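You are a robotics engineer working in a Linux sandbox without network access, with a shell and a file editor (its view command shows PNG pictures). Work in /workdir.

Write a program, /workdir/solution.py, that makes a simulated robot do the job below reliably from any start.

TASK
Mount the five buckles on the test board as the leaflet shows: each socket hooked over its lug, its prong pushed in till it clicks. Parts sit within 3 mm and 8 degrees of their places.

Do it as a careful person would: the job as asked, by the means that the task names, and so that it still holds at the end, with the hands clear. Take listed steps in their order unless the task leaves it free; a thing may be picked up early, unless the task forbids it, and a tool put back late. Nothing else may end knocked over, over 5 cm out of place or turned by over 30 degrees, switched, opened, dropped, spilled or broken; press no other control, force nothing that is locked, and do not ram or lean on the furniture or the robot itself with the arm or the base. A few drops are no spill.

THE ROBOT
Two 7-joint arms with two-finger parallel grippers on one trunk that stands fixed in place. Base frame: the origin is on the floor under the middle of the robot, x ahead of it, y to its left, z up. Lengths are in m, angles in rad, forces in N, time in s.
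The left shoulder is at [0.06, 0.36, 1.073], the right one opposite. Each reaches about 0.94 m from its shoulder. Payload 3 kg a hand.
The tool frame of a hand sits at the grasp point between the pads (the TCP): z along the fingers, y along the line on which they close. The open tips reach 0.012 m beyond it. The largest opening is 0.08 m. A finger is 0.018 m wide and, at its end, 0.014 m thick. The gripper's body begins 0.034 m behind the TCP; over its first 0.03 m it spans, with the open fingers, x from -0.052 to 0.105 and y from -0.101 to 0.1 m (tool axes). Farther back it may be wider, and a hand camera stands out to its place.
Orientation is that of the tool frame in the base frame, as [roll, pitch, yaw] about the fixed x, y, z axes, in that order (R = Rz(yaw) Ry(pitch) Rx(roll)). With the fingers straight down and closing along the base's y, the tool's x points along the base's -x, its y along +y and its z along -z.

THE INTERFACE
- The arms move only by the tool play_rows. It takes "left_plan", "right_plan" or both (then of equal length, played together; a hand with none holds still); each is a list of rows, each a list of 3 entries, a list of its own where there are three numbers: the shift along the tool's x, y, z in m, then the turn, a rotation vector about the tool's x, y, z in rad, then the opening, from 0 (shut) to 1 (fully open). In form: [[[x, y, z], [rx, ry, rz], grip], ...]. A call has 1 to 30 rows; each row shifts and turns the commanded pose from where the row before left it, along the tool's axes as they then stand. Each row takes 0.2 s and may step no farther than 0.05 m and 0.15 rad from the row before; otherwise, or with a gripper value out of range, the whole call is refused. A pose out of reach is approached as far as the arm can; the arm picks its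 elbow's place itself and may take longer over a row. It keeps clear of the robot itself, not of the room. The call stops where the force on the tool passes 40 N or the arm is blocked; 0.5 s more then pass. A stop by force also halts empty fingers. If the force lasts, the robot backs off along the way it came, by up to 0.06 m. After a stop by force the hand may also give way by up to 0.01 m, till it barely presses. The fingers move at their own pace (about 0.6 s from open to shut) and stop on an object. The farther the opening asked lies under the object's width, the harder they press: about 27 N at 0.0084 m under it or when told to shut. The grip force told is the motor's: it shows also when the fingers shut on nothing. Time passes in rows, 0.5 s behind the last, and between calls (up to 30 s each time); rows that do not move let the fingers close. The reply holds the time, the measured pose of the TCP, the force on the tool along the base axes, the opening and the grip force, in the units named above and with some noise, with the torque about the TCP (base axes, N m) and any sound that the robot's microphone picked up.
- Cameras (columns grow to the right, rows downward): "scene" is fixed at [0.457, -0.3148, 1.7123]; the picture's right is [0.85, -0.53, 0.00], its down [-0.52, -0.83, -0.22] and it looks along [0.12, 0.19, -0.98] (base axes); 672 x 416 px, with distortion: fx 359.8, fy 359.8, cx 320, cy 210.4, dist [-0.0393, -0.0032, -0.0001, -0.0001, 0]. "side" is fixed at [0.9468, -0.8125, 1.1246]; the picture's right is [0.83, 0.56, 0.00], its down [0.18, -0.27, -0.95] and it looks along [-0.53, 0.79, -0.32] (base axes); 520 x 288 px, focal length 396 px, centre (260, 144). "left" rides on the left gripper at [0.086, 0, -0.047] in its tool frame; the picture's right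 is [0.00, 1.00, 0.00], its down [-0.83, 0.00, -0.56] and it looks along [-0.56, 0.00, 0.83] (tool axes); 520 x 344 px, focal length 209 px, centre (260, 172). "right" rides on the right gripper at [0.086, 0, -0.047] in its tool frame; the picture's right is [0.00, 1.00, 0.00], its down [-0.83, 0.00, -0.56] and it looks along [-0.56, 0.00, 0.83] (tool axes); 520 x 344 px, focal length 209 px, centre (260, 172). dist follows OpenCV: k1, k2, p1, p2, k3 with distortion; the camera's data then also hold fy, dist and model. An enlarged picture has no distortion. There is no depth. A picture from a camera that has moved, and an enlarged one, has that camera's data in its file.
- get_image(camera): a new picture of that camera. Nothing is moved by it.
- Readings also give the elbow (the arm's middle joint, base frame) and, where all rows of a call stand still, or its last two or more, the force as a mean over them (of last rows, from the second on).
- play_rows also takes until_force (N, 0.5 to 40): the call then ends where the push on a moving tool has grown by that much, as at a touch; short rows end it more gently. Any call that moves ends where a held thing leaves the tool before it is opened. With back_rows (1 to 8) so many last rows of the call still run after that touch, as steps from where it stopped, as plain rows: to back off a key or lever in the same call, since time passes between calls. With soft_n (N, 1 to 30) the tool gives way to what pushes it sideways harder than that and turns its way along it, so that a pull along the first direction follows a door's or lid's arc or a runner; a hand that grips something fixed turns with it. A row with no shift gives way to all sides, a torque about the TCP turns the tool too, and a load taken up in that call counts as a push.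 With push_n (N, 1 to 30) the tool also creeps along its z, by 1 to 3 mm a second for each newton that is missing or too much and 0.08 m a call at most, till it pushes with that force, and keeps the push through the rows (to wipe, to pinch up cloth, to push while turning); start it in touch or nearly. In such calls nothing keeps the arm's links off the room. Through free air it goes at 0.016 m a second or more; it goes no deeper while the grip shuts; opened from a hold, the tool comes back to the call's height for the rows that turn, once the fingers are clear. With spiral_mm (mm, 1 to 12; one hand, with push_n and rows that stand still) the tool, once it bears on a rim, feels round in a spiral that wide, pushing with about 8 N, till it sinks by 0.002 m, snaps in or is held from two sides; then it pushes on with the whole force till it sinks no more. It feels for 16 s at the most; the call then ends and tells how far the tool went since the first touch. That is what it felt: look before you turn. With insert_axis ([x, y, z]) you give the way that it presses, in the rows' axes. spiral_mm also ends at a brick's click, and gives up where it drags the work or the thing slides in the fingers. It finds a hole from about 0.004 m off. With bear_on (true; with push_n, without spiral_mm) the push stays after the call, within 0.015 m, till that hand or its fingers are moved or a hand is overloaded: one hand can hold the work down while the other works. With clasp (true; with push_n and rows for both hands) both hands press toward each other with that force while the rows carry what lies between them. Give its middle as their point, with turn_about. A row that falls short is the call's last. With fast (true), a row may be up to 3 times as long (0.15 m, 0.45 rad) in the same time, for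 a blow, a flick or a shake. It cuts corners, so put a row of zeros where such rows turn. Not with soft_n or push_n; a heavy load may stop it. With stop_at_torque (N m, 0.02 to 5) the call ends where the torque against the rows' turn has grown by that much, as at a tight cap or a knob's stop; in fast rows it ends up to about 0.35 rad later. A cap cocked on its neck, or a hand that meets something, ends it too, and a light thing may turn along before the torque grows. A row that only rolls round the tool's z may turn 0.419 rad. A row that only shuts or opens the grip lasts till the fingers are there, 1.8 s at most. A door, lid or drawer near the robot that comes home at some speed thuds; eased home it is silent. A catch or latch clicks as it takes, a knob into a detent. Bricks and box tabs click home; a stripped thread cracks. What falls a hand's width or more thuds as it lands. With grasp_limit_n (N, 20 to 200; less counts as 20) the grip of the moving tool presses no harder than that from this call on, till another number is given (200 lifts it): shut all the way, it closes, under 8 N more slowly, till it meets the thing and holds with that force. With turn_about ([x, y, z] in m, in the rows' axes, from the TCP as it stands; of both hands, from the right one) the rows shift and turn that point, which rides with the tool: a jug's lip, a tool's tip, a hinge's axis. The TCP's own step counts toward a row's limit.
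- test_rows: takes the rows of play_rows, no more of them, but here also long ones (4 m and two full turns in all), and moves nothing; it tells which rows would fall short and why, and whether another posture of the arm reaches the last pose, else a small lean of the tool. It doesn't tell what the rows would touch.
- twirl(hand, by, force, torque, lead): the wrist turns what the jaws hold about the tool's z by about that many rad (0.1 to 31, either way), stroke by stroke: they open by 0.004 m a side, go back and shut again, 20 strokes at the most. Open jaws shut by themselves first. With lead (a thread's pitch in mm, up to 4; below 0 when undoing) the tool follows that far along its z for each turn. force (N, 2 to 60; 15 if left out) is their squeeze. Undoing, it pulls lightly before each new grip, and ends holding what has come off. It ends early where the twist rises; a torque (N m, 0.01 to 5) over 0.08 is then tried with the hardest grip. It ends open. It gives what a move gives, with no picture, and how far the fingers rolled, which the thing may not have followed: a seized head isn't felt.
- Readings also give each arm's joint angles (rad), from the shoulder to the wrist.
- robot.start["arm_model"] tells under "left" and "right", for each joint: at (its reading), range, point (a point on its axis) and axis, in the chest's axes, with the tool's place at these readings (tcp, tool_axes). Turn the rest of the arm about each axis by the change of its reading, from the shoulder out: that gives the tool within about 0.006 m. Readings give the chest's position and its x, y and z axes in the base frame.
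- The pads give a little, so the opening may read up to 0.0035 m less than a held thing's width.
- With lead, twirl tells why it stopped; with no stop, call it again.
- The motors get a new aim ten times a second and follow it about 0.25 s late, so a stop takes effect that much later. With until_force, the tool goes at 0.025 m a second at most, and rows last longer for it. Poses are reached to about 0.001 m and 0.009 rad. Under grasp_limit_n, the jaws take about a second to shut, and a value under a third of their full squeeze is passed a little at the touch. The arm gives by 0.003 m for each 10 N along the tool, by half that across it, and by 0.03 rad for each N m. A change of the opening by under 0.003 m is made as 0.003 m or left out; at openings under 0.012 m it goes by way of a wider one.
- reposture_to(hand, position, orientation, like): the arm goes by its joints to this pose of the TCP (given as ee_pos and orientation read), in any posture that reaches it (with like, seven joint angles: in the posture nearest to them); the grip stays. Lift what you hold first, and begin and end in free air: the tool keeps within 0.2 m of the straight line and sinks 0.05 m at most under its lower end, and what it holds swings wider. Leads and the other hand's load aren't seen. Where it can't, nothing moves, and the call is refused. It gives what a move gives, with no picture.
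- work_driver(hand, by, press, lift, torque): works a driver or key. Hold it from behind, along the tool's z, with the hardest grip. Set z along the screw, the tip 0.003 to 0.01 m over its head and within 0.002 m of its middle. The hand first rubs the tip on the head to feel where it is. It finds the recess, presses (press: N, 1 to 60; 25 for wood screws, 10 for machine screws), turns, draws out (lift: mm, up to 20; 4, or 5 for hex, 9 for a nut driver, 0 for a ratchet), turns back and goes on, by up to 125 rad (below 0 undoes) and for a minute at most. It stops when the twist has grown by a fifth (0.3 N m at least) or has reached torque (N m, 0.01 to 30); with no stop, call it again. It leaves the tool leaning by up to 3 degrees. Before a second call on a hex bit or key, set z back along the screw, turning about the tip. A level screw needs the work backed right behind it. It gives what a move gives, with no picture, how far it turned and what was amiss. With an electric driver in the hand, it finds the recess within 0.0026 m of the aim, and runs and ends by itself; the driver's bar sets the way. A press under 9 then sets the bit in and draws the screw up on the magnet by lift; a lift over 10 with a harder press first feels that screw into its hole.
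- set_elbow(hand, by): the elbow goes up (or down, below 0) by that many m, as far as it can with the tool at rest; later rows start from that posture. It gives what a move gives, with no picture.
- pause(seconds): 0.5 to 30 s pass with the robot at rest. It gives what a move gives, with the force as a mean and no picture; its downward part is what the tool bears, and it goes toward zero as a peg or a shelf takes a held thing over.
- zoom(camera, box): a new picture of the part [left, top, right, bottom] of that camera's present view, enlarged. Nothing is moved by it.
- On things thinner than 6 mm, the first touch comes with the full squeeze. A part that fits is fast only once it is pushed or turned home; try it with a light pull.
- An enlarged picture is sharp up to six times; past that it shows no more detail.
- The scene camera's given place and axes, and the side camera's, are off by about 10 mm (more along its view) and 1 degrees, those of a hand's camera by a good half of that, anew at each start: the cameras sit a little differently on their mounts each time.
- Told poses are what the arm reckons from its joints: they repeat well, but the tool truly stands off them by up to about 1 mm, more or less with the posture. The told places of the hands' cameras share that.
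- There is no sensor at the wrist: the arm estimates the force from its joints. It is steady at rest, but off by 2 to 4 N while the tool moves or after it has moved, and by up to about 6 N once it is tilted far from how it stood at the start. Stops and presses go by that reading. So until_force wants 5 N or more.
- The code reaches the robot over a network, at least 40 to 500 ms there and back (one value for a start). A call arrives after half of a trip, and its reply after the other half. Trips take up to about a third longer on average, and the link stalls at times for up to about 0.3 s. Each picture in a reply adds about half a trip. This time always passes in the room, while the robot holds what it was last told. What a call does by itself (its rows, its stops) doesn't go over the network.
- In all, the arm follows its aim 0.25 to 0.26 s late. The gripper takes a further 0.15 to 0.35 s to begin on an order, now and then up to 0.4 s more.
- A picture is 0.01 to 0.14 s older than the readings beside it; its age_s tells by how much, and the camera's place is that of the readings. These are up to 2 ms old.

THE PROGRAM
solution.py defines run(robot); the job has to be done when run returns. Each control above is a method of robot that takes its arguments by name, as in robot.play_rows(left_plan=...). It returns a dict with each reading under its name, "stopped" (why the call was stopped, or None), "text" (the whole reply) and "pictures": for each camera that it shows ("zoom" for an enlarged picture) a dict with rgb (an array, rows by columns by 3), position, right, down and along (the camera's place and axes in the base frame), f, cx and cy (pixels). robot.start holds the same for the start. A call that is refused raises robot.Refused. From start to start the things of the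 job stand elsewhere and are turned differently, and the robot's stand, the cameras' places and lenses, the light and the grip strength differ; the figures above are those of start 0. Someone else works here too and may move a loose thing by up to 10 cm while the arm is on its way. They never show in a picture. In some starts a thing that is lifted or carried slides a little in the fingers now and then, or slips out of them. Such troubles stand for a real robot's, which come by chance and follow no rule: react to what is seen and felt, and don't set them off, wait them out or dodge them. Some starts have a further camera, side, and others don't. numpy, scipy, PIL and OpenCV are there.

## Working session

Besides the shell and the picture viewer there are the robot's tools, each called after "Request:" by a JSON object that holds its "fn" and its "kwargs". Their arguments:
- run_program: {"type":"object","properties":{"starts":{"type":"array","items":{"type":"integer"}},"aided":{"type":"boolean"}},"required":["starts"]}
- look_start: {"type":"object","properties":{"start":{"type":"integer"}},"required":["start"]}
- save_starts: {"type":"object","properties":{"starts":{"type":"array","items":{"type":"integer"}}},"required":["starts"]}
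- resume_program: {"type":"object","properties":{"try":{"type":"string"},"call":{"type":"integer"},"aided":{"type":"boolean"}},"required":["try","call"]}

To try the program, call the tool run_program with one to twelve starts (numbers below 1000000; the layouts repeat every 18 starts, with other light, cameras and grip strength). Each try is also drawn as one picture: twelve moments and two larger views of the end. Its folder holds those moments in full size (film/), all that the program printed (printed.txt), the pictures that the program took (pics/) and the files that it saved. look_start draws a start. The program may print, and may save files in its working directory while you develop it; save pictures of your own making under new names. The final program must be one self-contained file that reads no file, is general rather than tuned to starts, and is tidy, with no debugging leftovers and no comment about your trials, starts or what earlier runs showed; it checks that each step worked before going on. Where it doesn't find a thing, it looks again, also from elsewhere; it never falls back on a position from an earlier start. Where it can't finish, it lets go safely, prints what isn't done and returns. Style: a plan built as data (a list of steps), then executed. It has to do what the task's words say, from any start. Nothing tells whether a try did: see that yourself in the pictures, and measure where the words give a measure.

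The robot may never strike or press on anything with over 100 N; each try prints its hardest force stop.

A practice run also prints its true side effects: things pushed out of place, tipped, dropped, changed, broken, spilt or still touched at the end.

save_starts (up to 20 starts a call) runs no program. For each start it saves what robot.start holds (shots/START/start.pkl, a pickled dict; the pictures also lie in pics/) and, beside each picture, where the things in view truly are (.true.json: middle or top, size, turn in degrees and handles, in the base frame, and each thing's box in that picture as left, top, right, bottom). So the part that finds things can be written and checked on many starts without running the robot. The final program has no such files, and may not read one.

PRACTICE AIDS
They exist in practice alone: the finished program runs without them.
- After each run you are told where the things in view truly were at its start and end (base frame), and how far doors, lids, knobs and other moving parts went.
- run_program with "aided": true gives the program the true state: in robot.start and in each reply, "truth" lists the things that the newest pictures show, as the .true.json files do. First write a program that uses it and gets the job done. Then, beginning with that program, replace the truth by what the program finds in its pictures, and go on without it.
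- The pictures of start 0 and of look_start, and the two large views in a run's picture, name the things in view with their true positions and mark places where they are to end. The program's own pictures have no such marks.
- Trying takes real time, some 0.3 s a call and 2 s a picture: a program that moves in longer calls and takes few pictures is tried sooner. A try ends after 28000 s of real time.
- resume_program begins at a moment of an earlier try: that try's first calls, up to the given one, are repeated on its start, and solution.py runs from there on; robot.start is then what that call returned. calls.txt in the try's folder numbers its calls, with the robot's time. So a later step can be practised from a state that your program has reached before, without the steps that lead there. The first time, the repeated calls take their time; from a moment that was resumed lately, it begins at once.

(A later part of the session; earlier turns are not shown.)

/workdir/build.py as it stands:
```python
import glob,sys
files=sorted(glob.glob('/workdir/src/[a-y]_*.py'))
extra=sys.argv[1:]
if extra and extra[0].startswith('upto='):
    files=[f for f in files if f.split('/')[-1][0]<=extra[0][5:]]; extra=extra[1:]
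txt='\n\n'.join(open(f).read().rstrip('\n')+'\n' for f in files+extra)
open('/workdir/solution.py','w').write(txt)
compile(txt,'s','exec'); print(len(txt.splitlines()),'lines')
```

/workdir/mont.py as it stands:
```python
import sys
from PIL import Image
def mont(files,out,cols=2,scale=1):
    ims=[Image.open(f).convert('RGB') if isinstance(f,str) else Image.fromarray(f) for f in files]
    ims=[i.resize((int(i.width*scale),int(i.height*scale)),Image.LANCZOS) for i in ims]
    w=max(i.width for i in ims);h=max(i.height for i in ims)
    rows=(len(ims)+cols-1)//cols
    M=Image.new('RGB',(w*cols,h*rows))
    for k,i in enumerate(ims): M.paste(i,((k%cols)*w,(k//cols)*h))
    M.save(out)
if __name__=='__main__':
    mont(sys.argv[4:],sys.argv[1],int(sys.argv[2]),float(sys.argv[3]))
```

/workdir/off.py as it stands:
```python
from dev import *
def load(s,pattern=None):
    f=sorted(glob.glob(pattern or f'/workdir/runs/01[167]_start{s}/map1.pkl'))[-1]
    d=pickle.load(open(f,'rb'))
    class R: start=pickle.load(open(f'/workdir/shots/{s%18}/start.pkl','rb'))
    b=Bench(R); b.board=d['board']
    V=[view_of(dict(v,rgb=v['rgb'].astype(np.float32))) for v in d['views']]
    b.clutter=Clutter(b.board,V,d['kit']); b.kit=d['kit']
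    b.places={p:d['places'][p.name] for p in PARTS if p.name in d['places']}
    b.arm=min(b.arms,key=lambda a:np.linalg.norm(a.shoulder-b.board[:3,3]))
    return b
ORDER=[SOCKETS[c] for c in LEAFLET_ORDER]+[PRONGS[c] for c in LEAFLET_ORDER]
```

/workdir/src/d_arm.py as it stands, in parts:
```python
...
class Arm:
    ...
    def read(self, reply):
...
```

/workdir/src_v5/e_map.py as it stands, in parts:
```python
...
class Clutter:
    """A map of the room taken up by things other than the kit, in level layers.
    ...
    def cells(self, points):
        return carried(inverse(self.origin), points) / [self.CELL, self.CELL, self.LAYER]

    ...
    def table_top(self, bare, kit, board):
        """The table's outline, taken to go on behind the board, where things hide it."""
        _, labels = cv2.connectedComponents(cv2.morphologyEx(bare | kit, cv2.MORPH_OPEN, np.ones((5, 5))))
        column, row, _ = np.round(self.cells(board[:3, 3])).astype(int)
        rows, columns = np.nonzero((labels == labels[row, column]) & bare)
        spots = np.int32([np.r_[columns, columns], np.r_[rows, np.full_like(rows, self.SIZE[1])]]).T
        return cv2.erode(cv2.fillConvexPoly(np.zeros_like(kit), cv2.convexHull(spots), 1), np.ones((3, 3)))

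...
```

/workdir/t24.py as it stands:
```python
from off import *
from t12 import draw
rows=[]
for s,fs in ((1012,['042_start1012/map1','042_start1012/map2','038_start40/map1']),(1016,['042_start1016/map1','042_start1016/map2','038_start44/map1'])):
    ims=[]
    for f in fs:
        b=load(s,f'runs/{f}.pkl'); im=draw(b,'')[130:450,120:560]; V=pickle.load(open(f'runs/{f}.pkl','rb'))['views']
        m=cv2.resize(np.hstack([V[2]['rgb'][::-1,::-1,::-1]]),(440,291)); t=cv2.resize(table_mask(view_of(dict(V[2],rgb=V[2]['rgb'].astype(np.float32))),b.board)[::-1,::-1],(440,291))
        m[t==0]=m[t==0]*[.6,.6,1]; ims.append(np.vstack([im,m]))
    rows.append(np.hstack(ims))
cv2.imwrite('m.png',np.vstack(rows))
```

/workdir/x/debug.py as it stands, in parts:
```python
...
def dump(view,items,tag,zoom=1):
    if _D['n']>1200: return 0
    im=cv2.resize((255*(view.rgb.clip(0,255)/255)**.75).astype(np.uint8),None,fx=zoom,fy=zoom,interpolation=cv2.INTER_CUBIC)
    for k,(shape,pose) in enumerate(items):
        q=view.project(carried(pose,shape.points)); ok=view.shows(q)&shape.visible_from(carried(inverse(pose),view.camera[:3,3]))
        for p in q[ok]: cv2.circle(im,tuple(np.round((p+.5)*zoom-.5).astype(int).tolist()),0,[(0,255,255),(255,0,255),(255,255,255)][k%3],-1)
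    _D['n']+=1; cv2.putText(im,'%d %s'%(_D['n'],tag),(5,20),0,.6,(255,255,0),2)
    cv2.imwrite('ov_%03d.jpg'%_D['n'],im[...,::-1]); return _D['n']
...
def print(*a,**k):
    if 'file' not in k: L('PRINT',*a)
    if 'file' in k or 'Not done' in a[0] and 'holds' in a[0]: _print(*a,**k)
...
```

```bash
cd /workdir && cat dev.py && ls runs/*/map1.pkl | wc -l && cat > t25.py <<'EOF'
from off import *
import sys
# collect bare / kit arrays for all saved maps
store={}
orig=Clutter.table_top
cur=[None]
def spy(self,bare,kit,board,*a):
    store[cur[0]]=(bare.copy(),kit.copy(),np.round(self.cells(board[:3,3])).astype(int)[:2]); return orig(self,bare,kit,board,*a)
Clutter.table_top=spy
from multiprocessing import Pool
def job(f):
    s=int(f.split('start')[1].split('/')[0]); cur[0]=f
    try: load(s,f)
    except Exception as e: print(f,e); return None
    return f,store[f]
if __name__=='__main__':
    fs=sorted(glob.glob('runs/0*/map1.pkl'))
    with Pool(4) as p: out=dict(filter(None,p.map(job,fs)))
    pickle.dump(out,open('bares.pkl','wb')); print(len(out))
EOF
nproc; time python3 t25.py
```

```text
import glob,pickle,time,sys,json
exec(''.join(open(f).read() for f in sorted(glob.glob('/workdir/src/[a-y]_*.py'))))
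from mont import mont
np.set_printoptions(precision=3,suppress=True,linewidth=200)
def overlay(view,items,zoom=2,gamma=.75):
    im=cv2.resize((255*(view.rgb.clip(0,255)/255)**gamma).astype(np.uint8),None,fx=zoom,fy=zoom,interpolation=cv2.INTER_CUBIC)
    for k,(shape,pose) in enumerate(items):
        q=view.project(carried(pose,shape.points)); ok=view.shows(q)&shape.visible_from(carried(inverse(pose),view.camera[:3,3]))
        for p in q[ok]: cv2.circle(im,tuple(np.round((p+.5)*zoom-.5).astype(int)),1,[(0,255,255),(255,0,255),(255,255,255)][k%3],-1)
    return im
def show(T): return np.r_[T[:3,3]*1e3,turn_of(T)/DEG].round(2)
def truth(s):
    T={}
    for f in glob.glob(f'/workdir/shots/{s%18}/pics/*.true.json'):
        for t in json.load(open(f))['things']: T[(t['name'],tuple(t['centre']))]=t
    return list(T.values())
def view_of(d):
    v=View.__new__(View); v.__dict__.update(d); return v
def truth_parts(T,z):
    out={}
    for part in PARTS:
        for t in T:
            if t['name']=='buckle '+part.kind and abs(t['size'][0]-part.width)<.0015:
                out[part]=level([*t['centre'][:2],z],t['yaw']*DEG)@shifted(0,-part.shape.middle[1])
    return out
def map_picture(c,things=()):
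    occ=c.distances==0
    h=np.where(occ.any(0),c.LAYERS-np.argmax(occ[::-1],0),0)
    im=cv2.applyColorMap((np.sqrt(h/31)*255).astype(np.uint8),cv2.COLORMAP_TURBO)[...,::-1].copy()
    im[h==0]=200; im[(c.to_edge==0)&(h==0)]=90
    im=cv2.resize(im,None,fx=2,fy=2,interpolation=cv2.INTER_NEAREST)
    for L,col in((5,(0,0,0)),(10,(255,255,255))):
        cs,_=cv2.findContours(cv2.resize(occ[L].astype(np.uint8),None,fx=2,fy=2,interpolation=0),cv2.RETR_LIST,cv2.CHAIN_APPROX_NONE); cv2.drawContours(im,cs,-1,col,1)
    for pts in things: cv2.polylines(im,[cv2.convexHull(np.round(c.cells(pts)[:,:2]*2+.5).astype(np.int32))],True,(255,0,255),1)
    return np.ascontiguousarray(im[::-1])
def truth_boxes(T):
    return [carried(level(t['centre'],t['yaw']*DEG),box_points(*[(-s/2,s/2) for s in t['size']],1)) for t in T if 'size' in t and 'buckle' not in t['name']]
73
2
73
real	0m15.441s
user	0m29.023s
sys	0m0.438s
```

```bash
cd /workdir && cat > t26.py <<'EOF'
from off import *
import sys
B=pickle.load(open('bares.pkl','rb'))
def old(bare,kit,cr):
    _, labels = cv2.connectedComponents(cv2.morphologyEx(bare | kit, cv2.MORPH_OPEN, np.ones((5, 5))))
    column,row=cr
    rows, columns = np.nonzero((labels == labels[row, column]) & bare)
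    spots = np.int32([np.r_[columns, columns], np.r_[rows, np.full_like(rows, 200)]]).T
    return cv2.erode(cv2.fillConvexPoly(np.zeros_like(kit), cv2.convexHull(spots), 1), np.ones((3, 3)))
def sheet(fs,fn,name,cols=6):
    ims=[]
    for f in fs:
        bare,kit,cr=B[f]; im=np.zeros(bare.shape+(3,),np.uint8); im[bare>0]=(150,150,150); im[kit>0]=(60,120,60)
        for g,col in fn:
            cs,_=cv2.findContours(g(bare,kit,cr),cv2.RETR_LIST,cv2.CHAIN_APPROX_NONE); cv2.drawContours(im,cs,-1,col,1)
        im=np.ascontiguousarray(im[::-1]); s=int(f.split('start')[1].split('/')[0]); cv2.putText(im,'%s %d(%d)'%(f[5:8],s,s%18),(3,195),0,.45,(0,255,255),1)
        ims.append(cv2.copyMakeBorder(im,1,1,1,1,0,value=(255,255,255)))
    while len(ims)%cols: ims.append(ims[0]*0)
    cv2.imwrite(name,np.vstack([np.hstack(ims[i:i+cols]) for i in range(0,len(ims),cols)]))
if __name__=='__main__':
    last={}
    for f in B: last[int(f.split('start')[1].split('/')[0])]=f
    fs=[last[s] for s in sorted(last,key=lambda s:(s%18,s))]
    print(len(fs)); sheet(fs,[(old,(0,0,255))],'m.png')
EOF
python3 t26.py
```

```text
40
```

View /workdir/m.png

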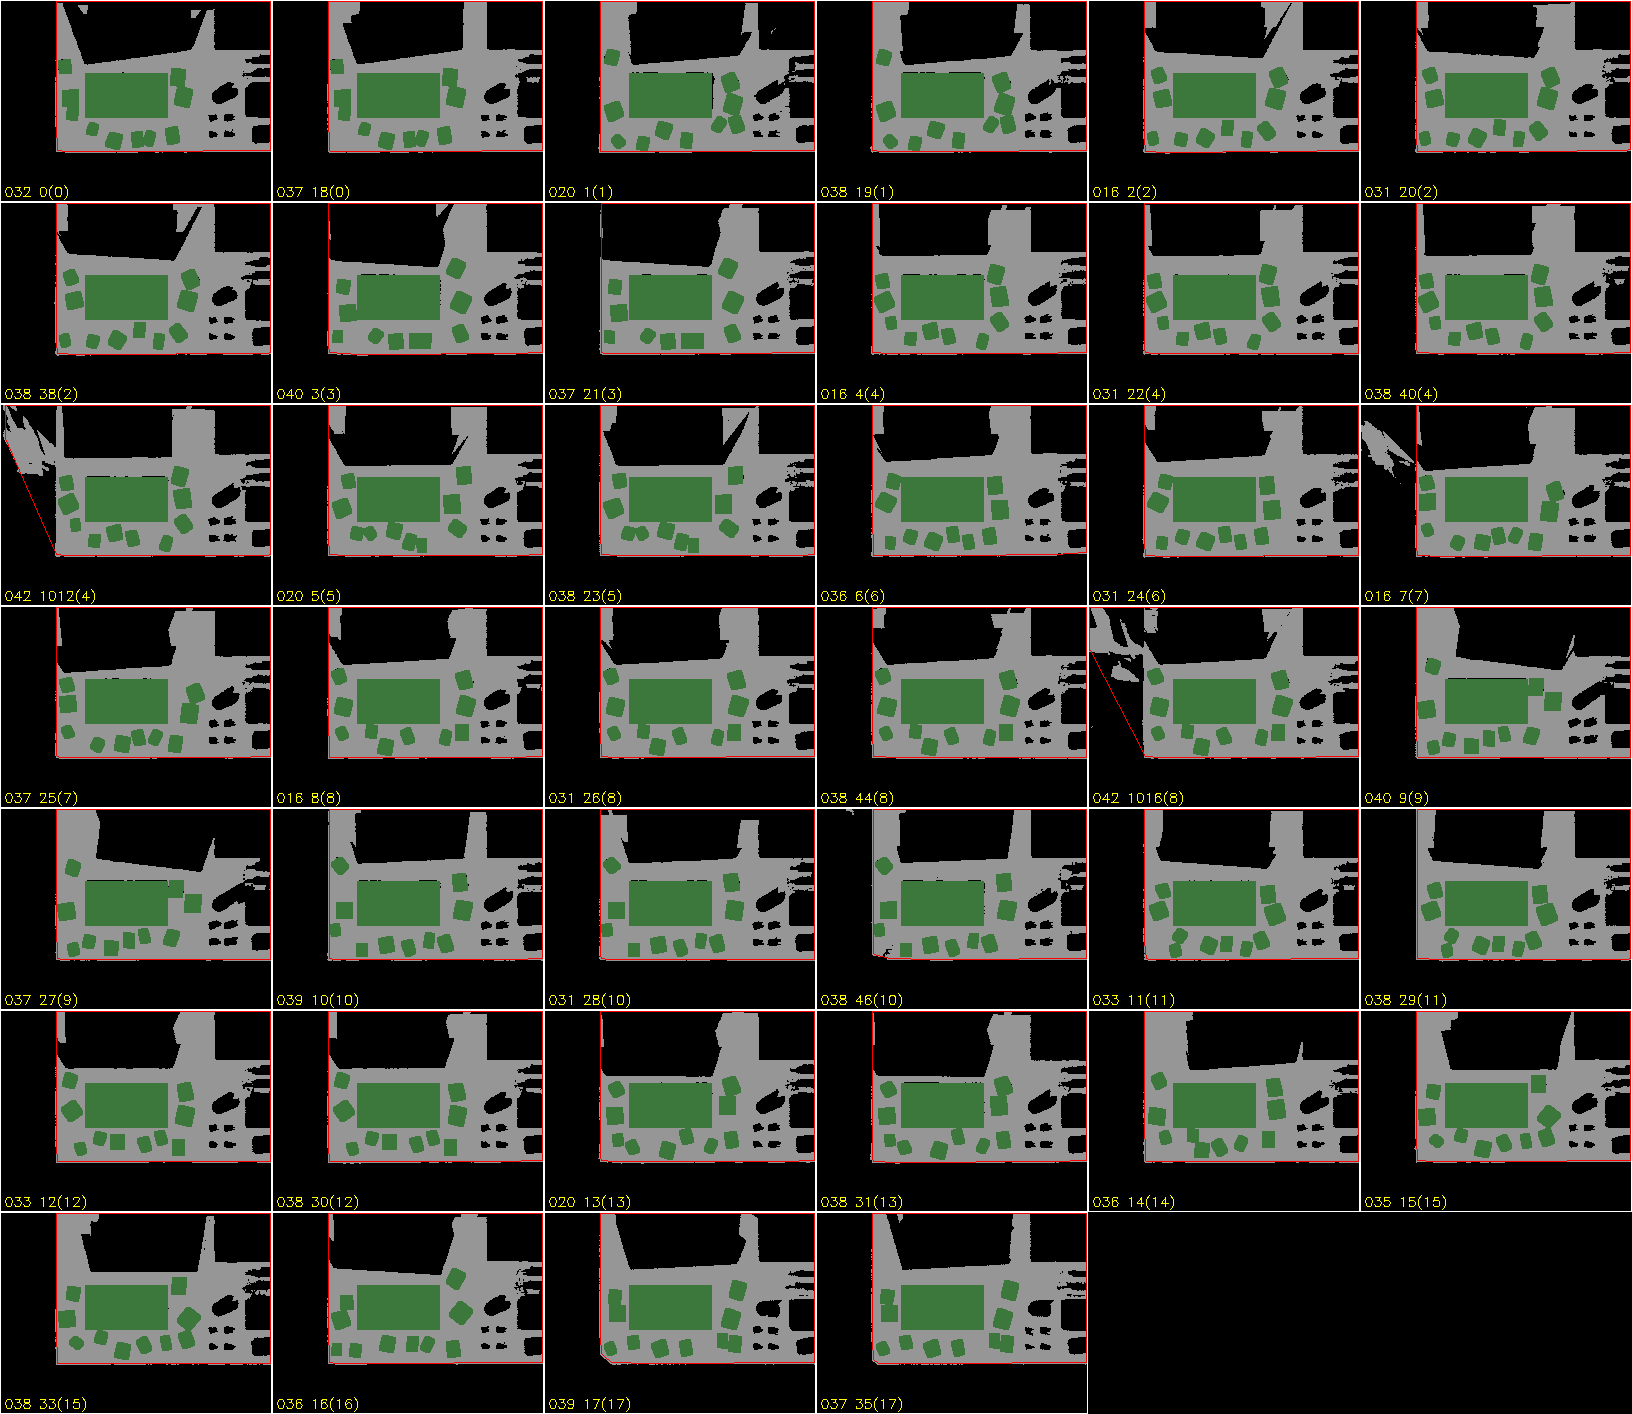

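```bash
cd /workdir && cat > t27.py <<'EOF'
from t26 import *
def new(bare,kit,cr):
    column,row=cr
    _, labels = cv2.connectedComponents(cv2.morphologyEx(bare | kit, cv2.MORPH_OPEN, np.ones((5, 5)))[:row + 1])
    rows, columns = np.nonzero((labels == labels[row, column]) & bare[:row + 1])
    spots = np.int32([np.r_[columns, columns], np.r_[rows, np.full_like(rows, 200)]]).T
    return cv2.erode(cv2.fillConvexPoly(np.zeros_like(kit), cv2.convexHull(spots), 1), np.ones((3, 3)))
for f,a in B.items():
    o,n=old(*a),new(*a); r,c=np.nonzero(n); ro,co=np.nonzero(o)
    print(f[5:-9],'cols',c.min(),c.max(),'row',r.min(),'| old',co.min(),co.max(),ro.min(),'diff',int((o!=n).sum()))
EOF
python3 t27.py
```

```text
011_start0 cols 55 269 row 49 | old 55 269 49 diff 0
016_start1 cols 55 269 row 49 | old 55 269 49 diff 0
016_start2 cols 55 269 row 48 | old 55 269 48 diff 0
016_start3 cols 55 269 row 48 | old 55 269 48 diff 0
016_start4 cols 55 269 row 49 | old 55 269 49 diff 0
016_start5 cols 55 269 row 49 | old 55 269 49 diff 0
016_start6 cols 55 269 row 49 | old 55 269 49 diff 0
016_start7 cols 55 269 row 48 | old 55 269 48 diff 0
016_start8 cols 55 269 row 49 | old 55 269 49 diff 0
016_start9 cols 55 269 row 49 | old 55 269 49 diff 0
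017_start10 cols 56 269 row 49 | old 56 269 49 diff 0
017_start11 cols 55 269 row 49 | old 55 269 49 diff 0
017_start12 cols 55 269 row 49 | old 55 269 49 diff 0
017_start13 cols 55 269 row 48 | old 55 269 48 diff 0
017_start14 cols 55 269 row 49 | old 55 269 49 diff 0
017_start15 cols 55 269 row 49 | old 55 269 49 diff 0
017_start16 cols 55 269 row 49 | old 55 269 49 diff 0
017_start17 cols 55 269 row 49 | old 55 269 49 diff 0
020_start1 cols 55 269 row 49 | old 55 269 49 diff 0
020_start13 cols 55 269 row 49 | old 55 269 49 diff 0
020_start17 cols 55 269 row 49 | old 55 269 49 diff 0
020_start3 cols 55 269 row 48 | old 55 269 48 diff 0
020_start5 cols 55 269 row 49 | old 55 269 49 diff 0
020_start9 cols 55 269 row 49 | old 55 269 49 diff 0
021_start17 cols 55 269 row 49 | old 55 269 49 diff 0
024_start17 cols 55 269 row 49 | old 55 269 49 diff 0
031_start20 cols 55 269 row 49 | old 55 269 49 diff 0
031_start22 cols 55 269 row 49 | old 55 269 49 diff 0
031_start24 cols 55 269 row 48 | old 55 269 48 diff 0
031_start25 cols 55 269 row 49 | old 55 269 49 diff 0
031_start26 cols 55 269 row 49 | old 55 269 49 diff 0
031_start28 cols 55 269 row 49 | old 55 269 49 diff 0
032_start0 cols 55 269 row 49 | old 55 269 49 diff 0
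032_start12 cols 55 269 row 49 | old 55 269 49 diff 0
032_start6 cols 55 269 row 49 | old 55 269 49 diff 0
033_start11 cols 55 269 row 49 | old 55 269 49 diff 0
033_start12 cols 55 269 row 49 | old 55 269 49 diff 0
033_start14 cols 55 269 row 49 | old 55 269 49 diff 0
033_start6 cols 55 269 row 49 | old 55 269 49 diff 0
034_start14 cols 56 269 row 49 | old 56 269 49 diff 0
034_start15 cols 55 269 row 49 | old 55 269 49 diff 0
034_start16 cols 55 269 row 49 | old 55 269 49 diff 0
034_start6 cols 55 269 row 49 | old 55 269 49 diff 0
035_start14 cols 55 269 row 49 | old 55 269 49 diff 0
035_start15 cols 55 269 row 49 | old 55 269 49 diff 0
035_start16 cols 55 269 row 49 | old 55 269 49 diff 0
035_start6 cols 55 269 row 49 | old 55 269 49 diff 0
036_start14 cols 55 269 row 49 | old 55 269 49 diff 0
036_start16 cols 55 269 row 49 | old 55 269 49 diff 0
036_start6 cols 55 269 row 49 | old 55 269 49 diff 0
037_start18 cols 55 269 row 49 | old 55 269 49 diff 0
037_start21 cols 56 269 row 49 | old 56 269 49 diff 0
037_start25 cols 55 269 row 49 | old 55 269 49 diff 0
037_start27 cols 55 269 row 49 | old 55 269 49 diff 0
037_start35 cols 55 269 row 49 | old 55 269 49 diff 0
037_start46 cols 56 269 row 49 | old 56 269 49 diff 0
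038_start19 cols 55 269 row 49 | old 55 269 49 diff 0
038_start23 cols 55 269 row 49 | old 55 269 49 diff 0
038_start29 cols 56 269 row 49 | old 56 269 49 diff 0
038_start30 cols 55 269 row 49 | old 55 269 49 diff 0
038_start31 cols 55 269 row 48 | old 55 269 48 diff 0
038_start33 cols 55 269 row 49 | old 55 269 49 diff 0
038_start38 cols 55 269 row 48 | old 55 269 48 diff 0
038_start40 cols 55 269 row 49 | old 55 269 49 diff 0
038_start44 cols 55 269 row 49 | old 55 269 49 diff 0
038_start46 cols 56 269 row 49 | old 56 269 49 diff 0
039_start10 cols 56 269 row 49 | old 56 269 49 diff 0
039_start17 cols 55 269 row 49 | old 55 269 49 diff 0
039_start9 cols 55 269 row 49 | old 55 269 49 diff 0
040_start3 cols 55 269 row 48 | old 55 269 48 diff 0
040_start9 cols 55 269 row 49 | old 55 269 49 diff 0
042_start1012 cols 55 269 row 49 | old 4 269 49 diff 4672
042_start1016 cols 55 269 row 49 | old 0 269 49 diff 5211
```

```bash
cd /workdir && python3 - <<'EOF'
p='src/e_map.py'; s=open(p).read()
old=s[s.index('        """The table\'s outline, taken to go on'):s.index('        spots = np.int32([np.r_[columns, columns]')]
new='''        """The table's outline in front of the board's middle, taken to go on straight behind, where things hide it."""
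        column, row, _ = np.round(self.cells(board[:3, 3])).astype(int)
        _, labels = cv2.connectedComponents(cv2.morphologyEx(bare | kit, cv2.MORPH_OPEN, np.ones((5, 5)))[:row + 1])
        rows, columns = np.nonzero((labels == labels[row, column]) & bare[:row + 1])
'''
open(p,'w').write(s.replace(old,new))
EOF
awk 'length>120' src/*.py; sed -n '/def table_top/,/^$/p' src/e_map.py; python3 t24.py; python3 t14.py 037 038 042; ls runs/042*/map*.pkl
```

```text
    def table_top(self, bare, kit, board):
        """The table's outline in front of the board's middle, taken to go on straight behind, where things hide it."""
        column, row, _ = np.round(self.cells(board[:3, 3])).astype(int)
        _, labels = cv2.connectedComponents(cv2.morphologyEx(bare | kit, cv2.MORPH_OPEN, np.ones((5, 5)))[:row + 1])
        rows, columns = np.nonzero((labels == labels[row, column]) & bare[:row + 1])
        spots = np.int32([np.r_[columns, columns], np.r_[rows, np.full_like(rows, self.SIZE[1])]]).T
        return cv2.erode(cv2.fillConvexPoly(np.zeros_like(kit), cv2.convexHull(spots), 1), np.ones((3, 3)))

18 0 r0/10>r r>r r>r r>r r>r r>r r-90/0>r r>r r>r r>r
21 3 r>r r>r r>r r>r r>r r-90/0>r r>r r>r r-90/0>r [SLIDE blue prong r30/18 24]r0/10>r
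25 7 r>r r>r r>r r>r r>r r>r r>r r>r r-90/0>r r-90/10>r
27 9 l>r0/10 r>r0/10 r>r r>r0/18 r>r0/18 r>r r>r r>r [SLIDE black prong r120/-35 50]r0/18>r0/10 [SLIDE blue prong r150/-35 50]r0/18>r
35 17 l-90/-25>l l180/0>l l180/-12>l0/18 l-90/-25>l l180/0>l l-90/0>l l180/0>l l>l0/10 l-90/0>l l-90/0>l
46 10 l-90/0>r r>r r>r r>r r>r r>r r>r r>r r-90/0>r [SLIDE blue prong r120/-35 24]r0/18>r
19 1 r180/-25>r r>r r>r r>r r>r r-90/0>r r>r r>r r-90/0>r r90/-25>r
23 5 r>r r90/0>r r>r r>r r>r r0/-25>r r>r r>r r>r r0/10>r
29 11 r>r r>r r>r r>r r>r r>r r>r r>r r-90/0>r r>r
30 12 r>r r>r r>r r>r r>r r>r r>r r>r r-90/0>r r>r
31 13 r0/10>r r>r r>r r>r r>r r-90/0>r r>r r>r r>r r0/18>r
33 15 r>r r>r r>r r>r r>r r-90/0>r r>r r>r r0/10>r r>r
38 2 r>r r>r r>r r>r r>r r>r r>r r>r r-90/0>r r>r
40 4 r>r r>r r>r r>r r>r r>r r>r r>r r-90/10>r r0/18>r
44 8 r0/10>r r>r r>r r>r r>r r-90/0>r r>r r>r r-90/0>r r0/10>r
46 10 l-90/0>r r>r r>r r>r r>r r>r r>r r>r r-90/0>r [SLIDE blue prong r120/-35 24]r0/18>r
1012 4 r>r r>r r>r r>r r>r r>r r>r r>r r-90/10>r r0/18>r
1016 8 r0/10>r r>r r>r r>r r>r r-90/0>r r>r r>r r-90/0>r r0/10>r
runs/042_start1012/map1.pkl
runs/042_start1012/map2.pkl
runs/042_start1012/map3.pkl
runs/042_start1012/map4.pkl
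runs/042_start1016/map1.pkl
runs/042_start1016/map2.pkl
```

View /workdir/m.png

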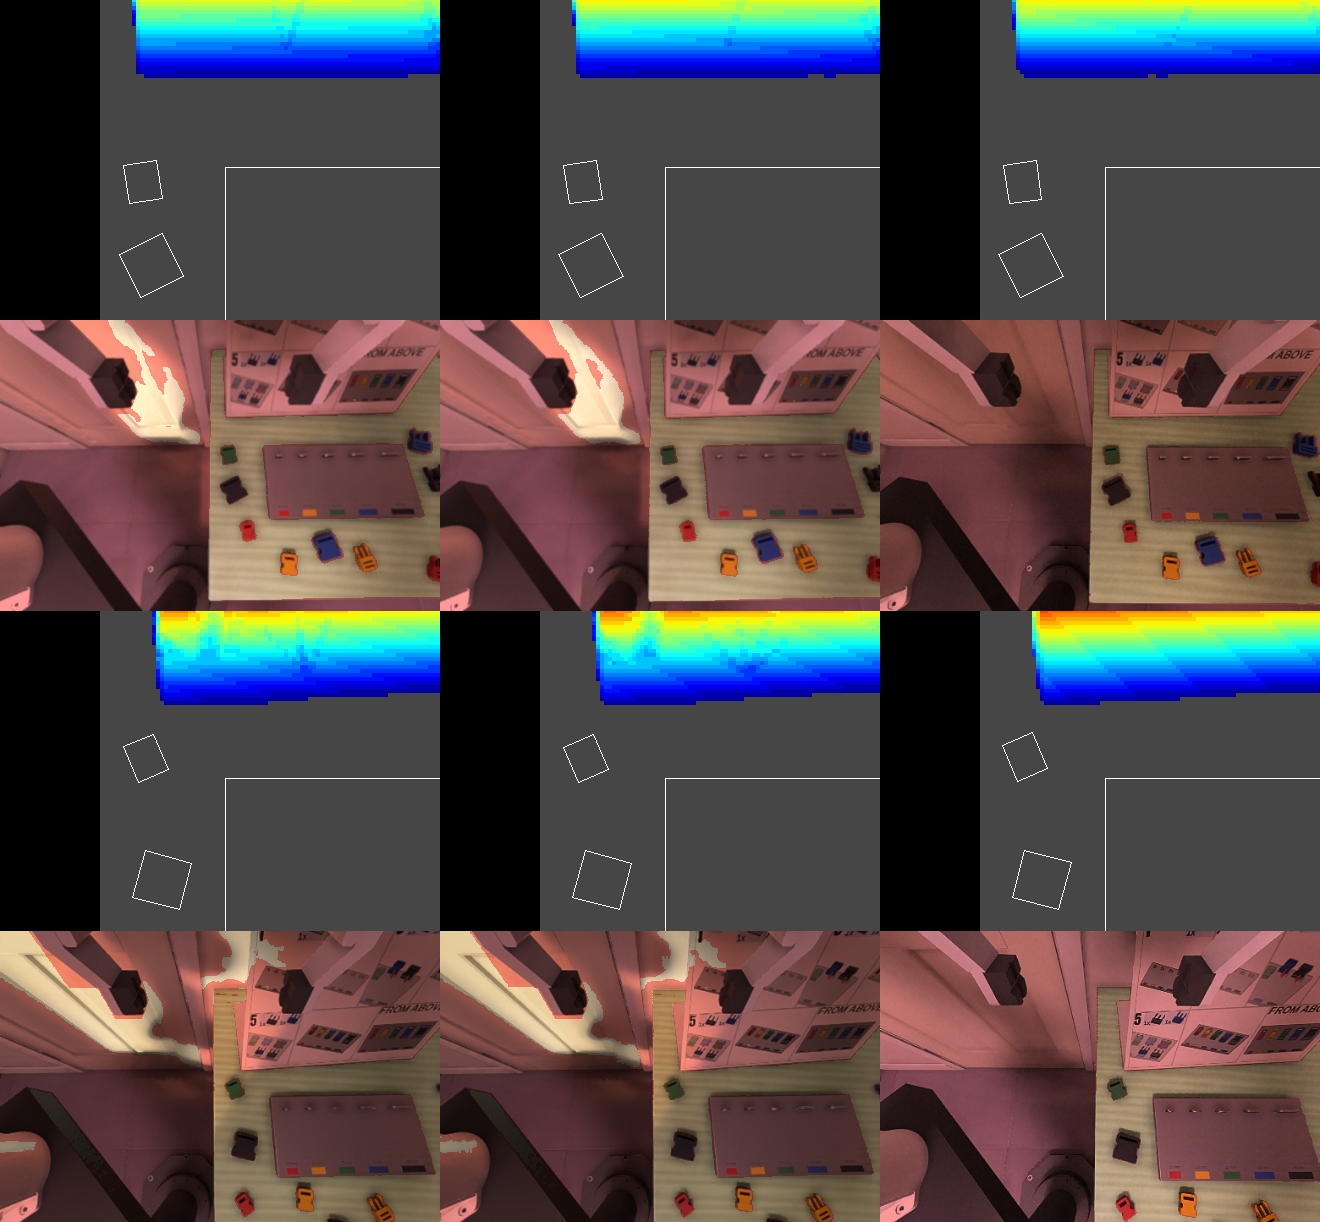

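```bash
cd /workdir && python3 build.py x/debug.py && cat summ.py ev.py && df -h /workdir | tail -1
```

```text
1799 lines
import sys,glob,re,ast
for d in sorted(sum((glob.glob(f'/workdir/runs/{a}*') for a in sys.argv[1:]),[]),key=lambda p:(p.split('_')[0],int(p.split('start')[-1]))):
    L=open(d+'/log.txt').read().splitlines(); notes=[]; sups=[]; snaps=[]; lug=[]; step=''; prev=None; gf=''
    for l in L:
        t=l[:13].split('#')[0].strip()
        if 'STEP' in l: step=l
        if 'gripforce' in l: gf=max(map(float,l.split()[-2:]))
        if 'PRINT' in l or 'STOP' in l or 'Error' in l or ('HEARD' in l and 'snap' not in l): notes.append(l[:150])
        if 'SLIDE' in l: notes.append(l[:42])
        m=re.search(r'held (\w+ \w+) (\[.*?\]) ([\d.]+) ov (\d+)',l)
        if m:
            v=ast.literal_eval(m[2]); sups.append(float(m[3]))
            if max(map(abs,v))>2.5 or float(m[3])<.6: notes.append(l[:110])
        m=re.search(r'lying (.*?) moved (\[.*?\]) at \[.*?\] ([\d.]+) ov (\d+)',l)
        if m:
            v=ast.literal_eval(m[2]); sups.append(float(m[3]))
            if max(map(abs,v))>3.5 or float(m[3])<.68: notes.append(l[:140])
        if 'press' in l:
            f=ast.literal_eval('['+re.sub(r'\s+',',',l.split('[')[-1].strip(' ]').strip())+']')
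            if prev=='snap': snaps.append(round(-f[1]))
        if 'lower left' in l and 'hook' in step: lug.append(l.split('left')[1].split()[0])
        if 'survey missing' in l and '[]' not in l: notes.append(l)
        prev='snap' if 'HEARD snap' in l else None
    print(d.split('/')[-1],'t',L[-1][:7],'grip',gf,'minsup %.2f'%min(sups or [0]),'snaps',snaps,'lower',' '.join(lug))
    for n in notes: print('    ',n)
import sys,glob,re
for f in sorted(glob.glob(f'runs/{sys.argv[1]}*/log.txt')):
    print(f[5:-8]); last=None; n=0
    for l in open(f):
        m=re.search(r'(DROP|STROKE|ASKEW|STOP|SLIDE|PRINT|Traceback)(.*)',l)
        if not m or 'on purpose' in l or 'Not done' in l: continue
        t=m.group(2); 
        if m.group(1)=='PRINT': t=t.split(',')[0]+':'+t.split(':')[-1]
        if m.group(1)=='STROKE': t=t.split(' at ')[0]
        if m.group(1)=='SLIDE': t=re.sub(r"\('.*'slack \d+',",'',t)
        t=re.sub(r'(\d)\.\d+',r'\1',t).replace(', ',',')
        n+=1
        if n<int(sys.argv[2] if len(sys.argv)>2 else 45): print('  ',l.split()[0].split('.')[0],m.group(1),t[:100])
    print('   end',l.split()[0],n)
/dev/vda        252G   20G   62G  24% /
```

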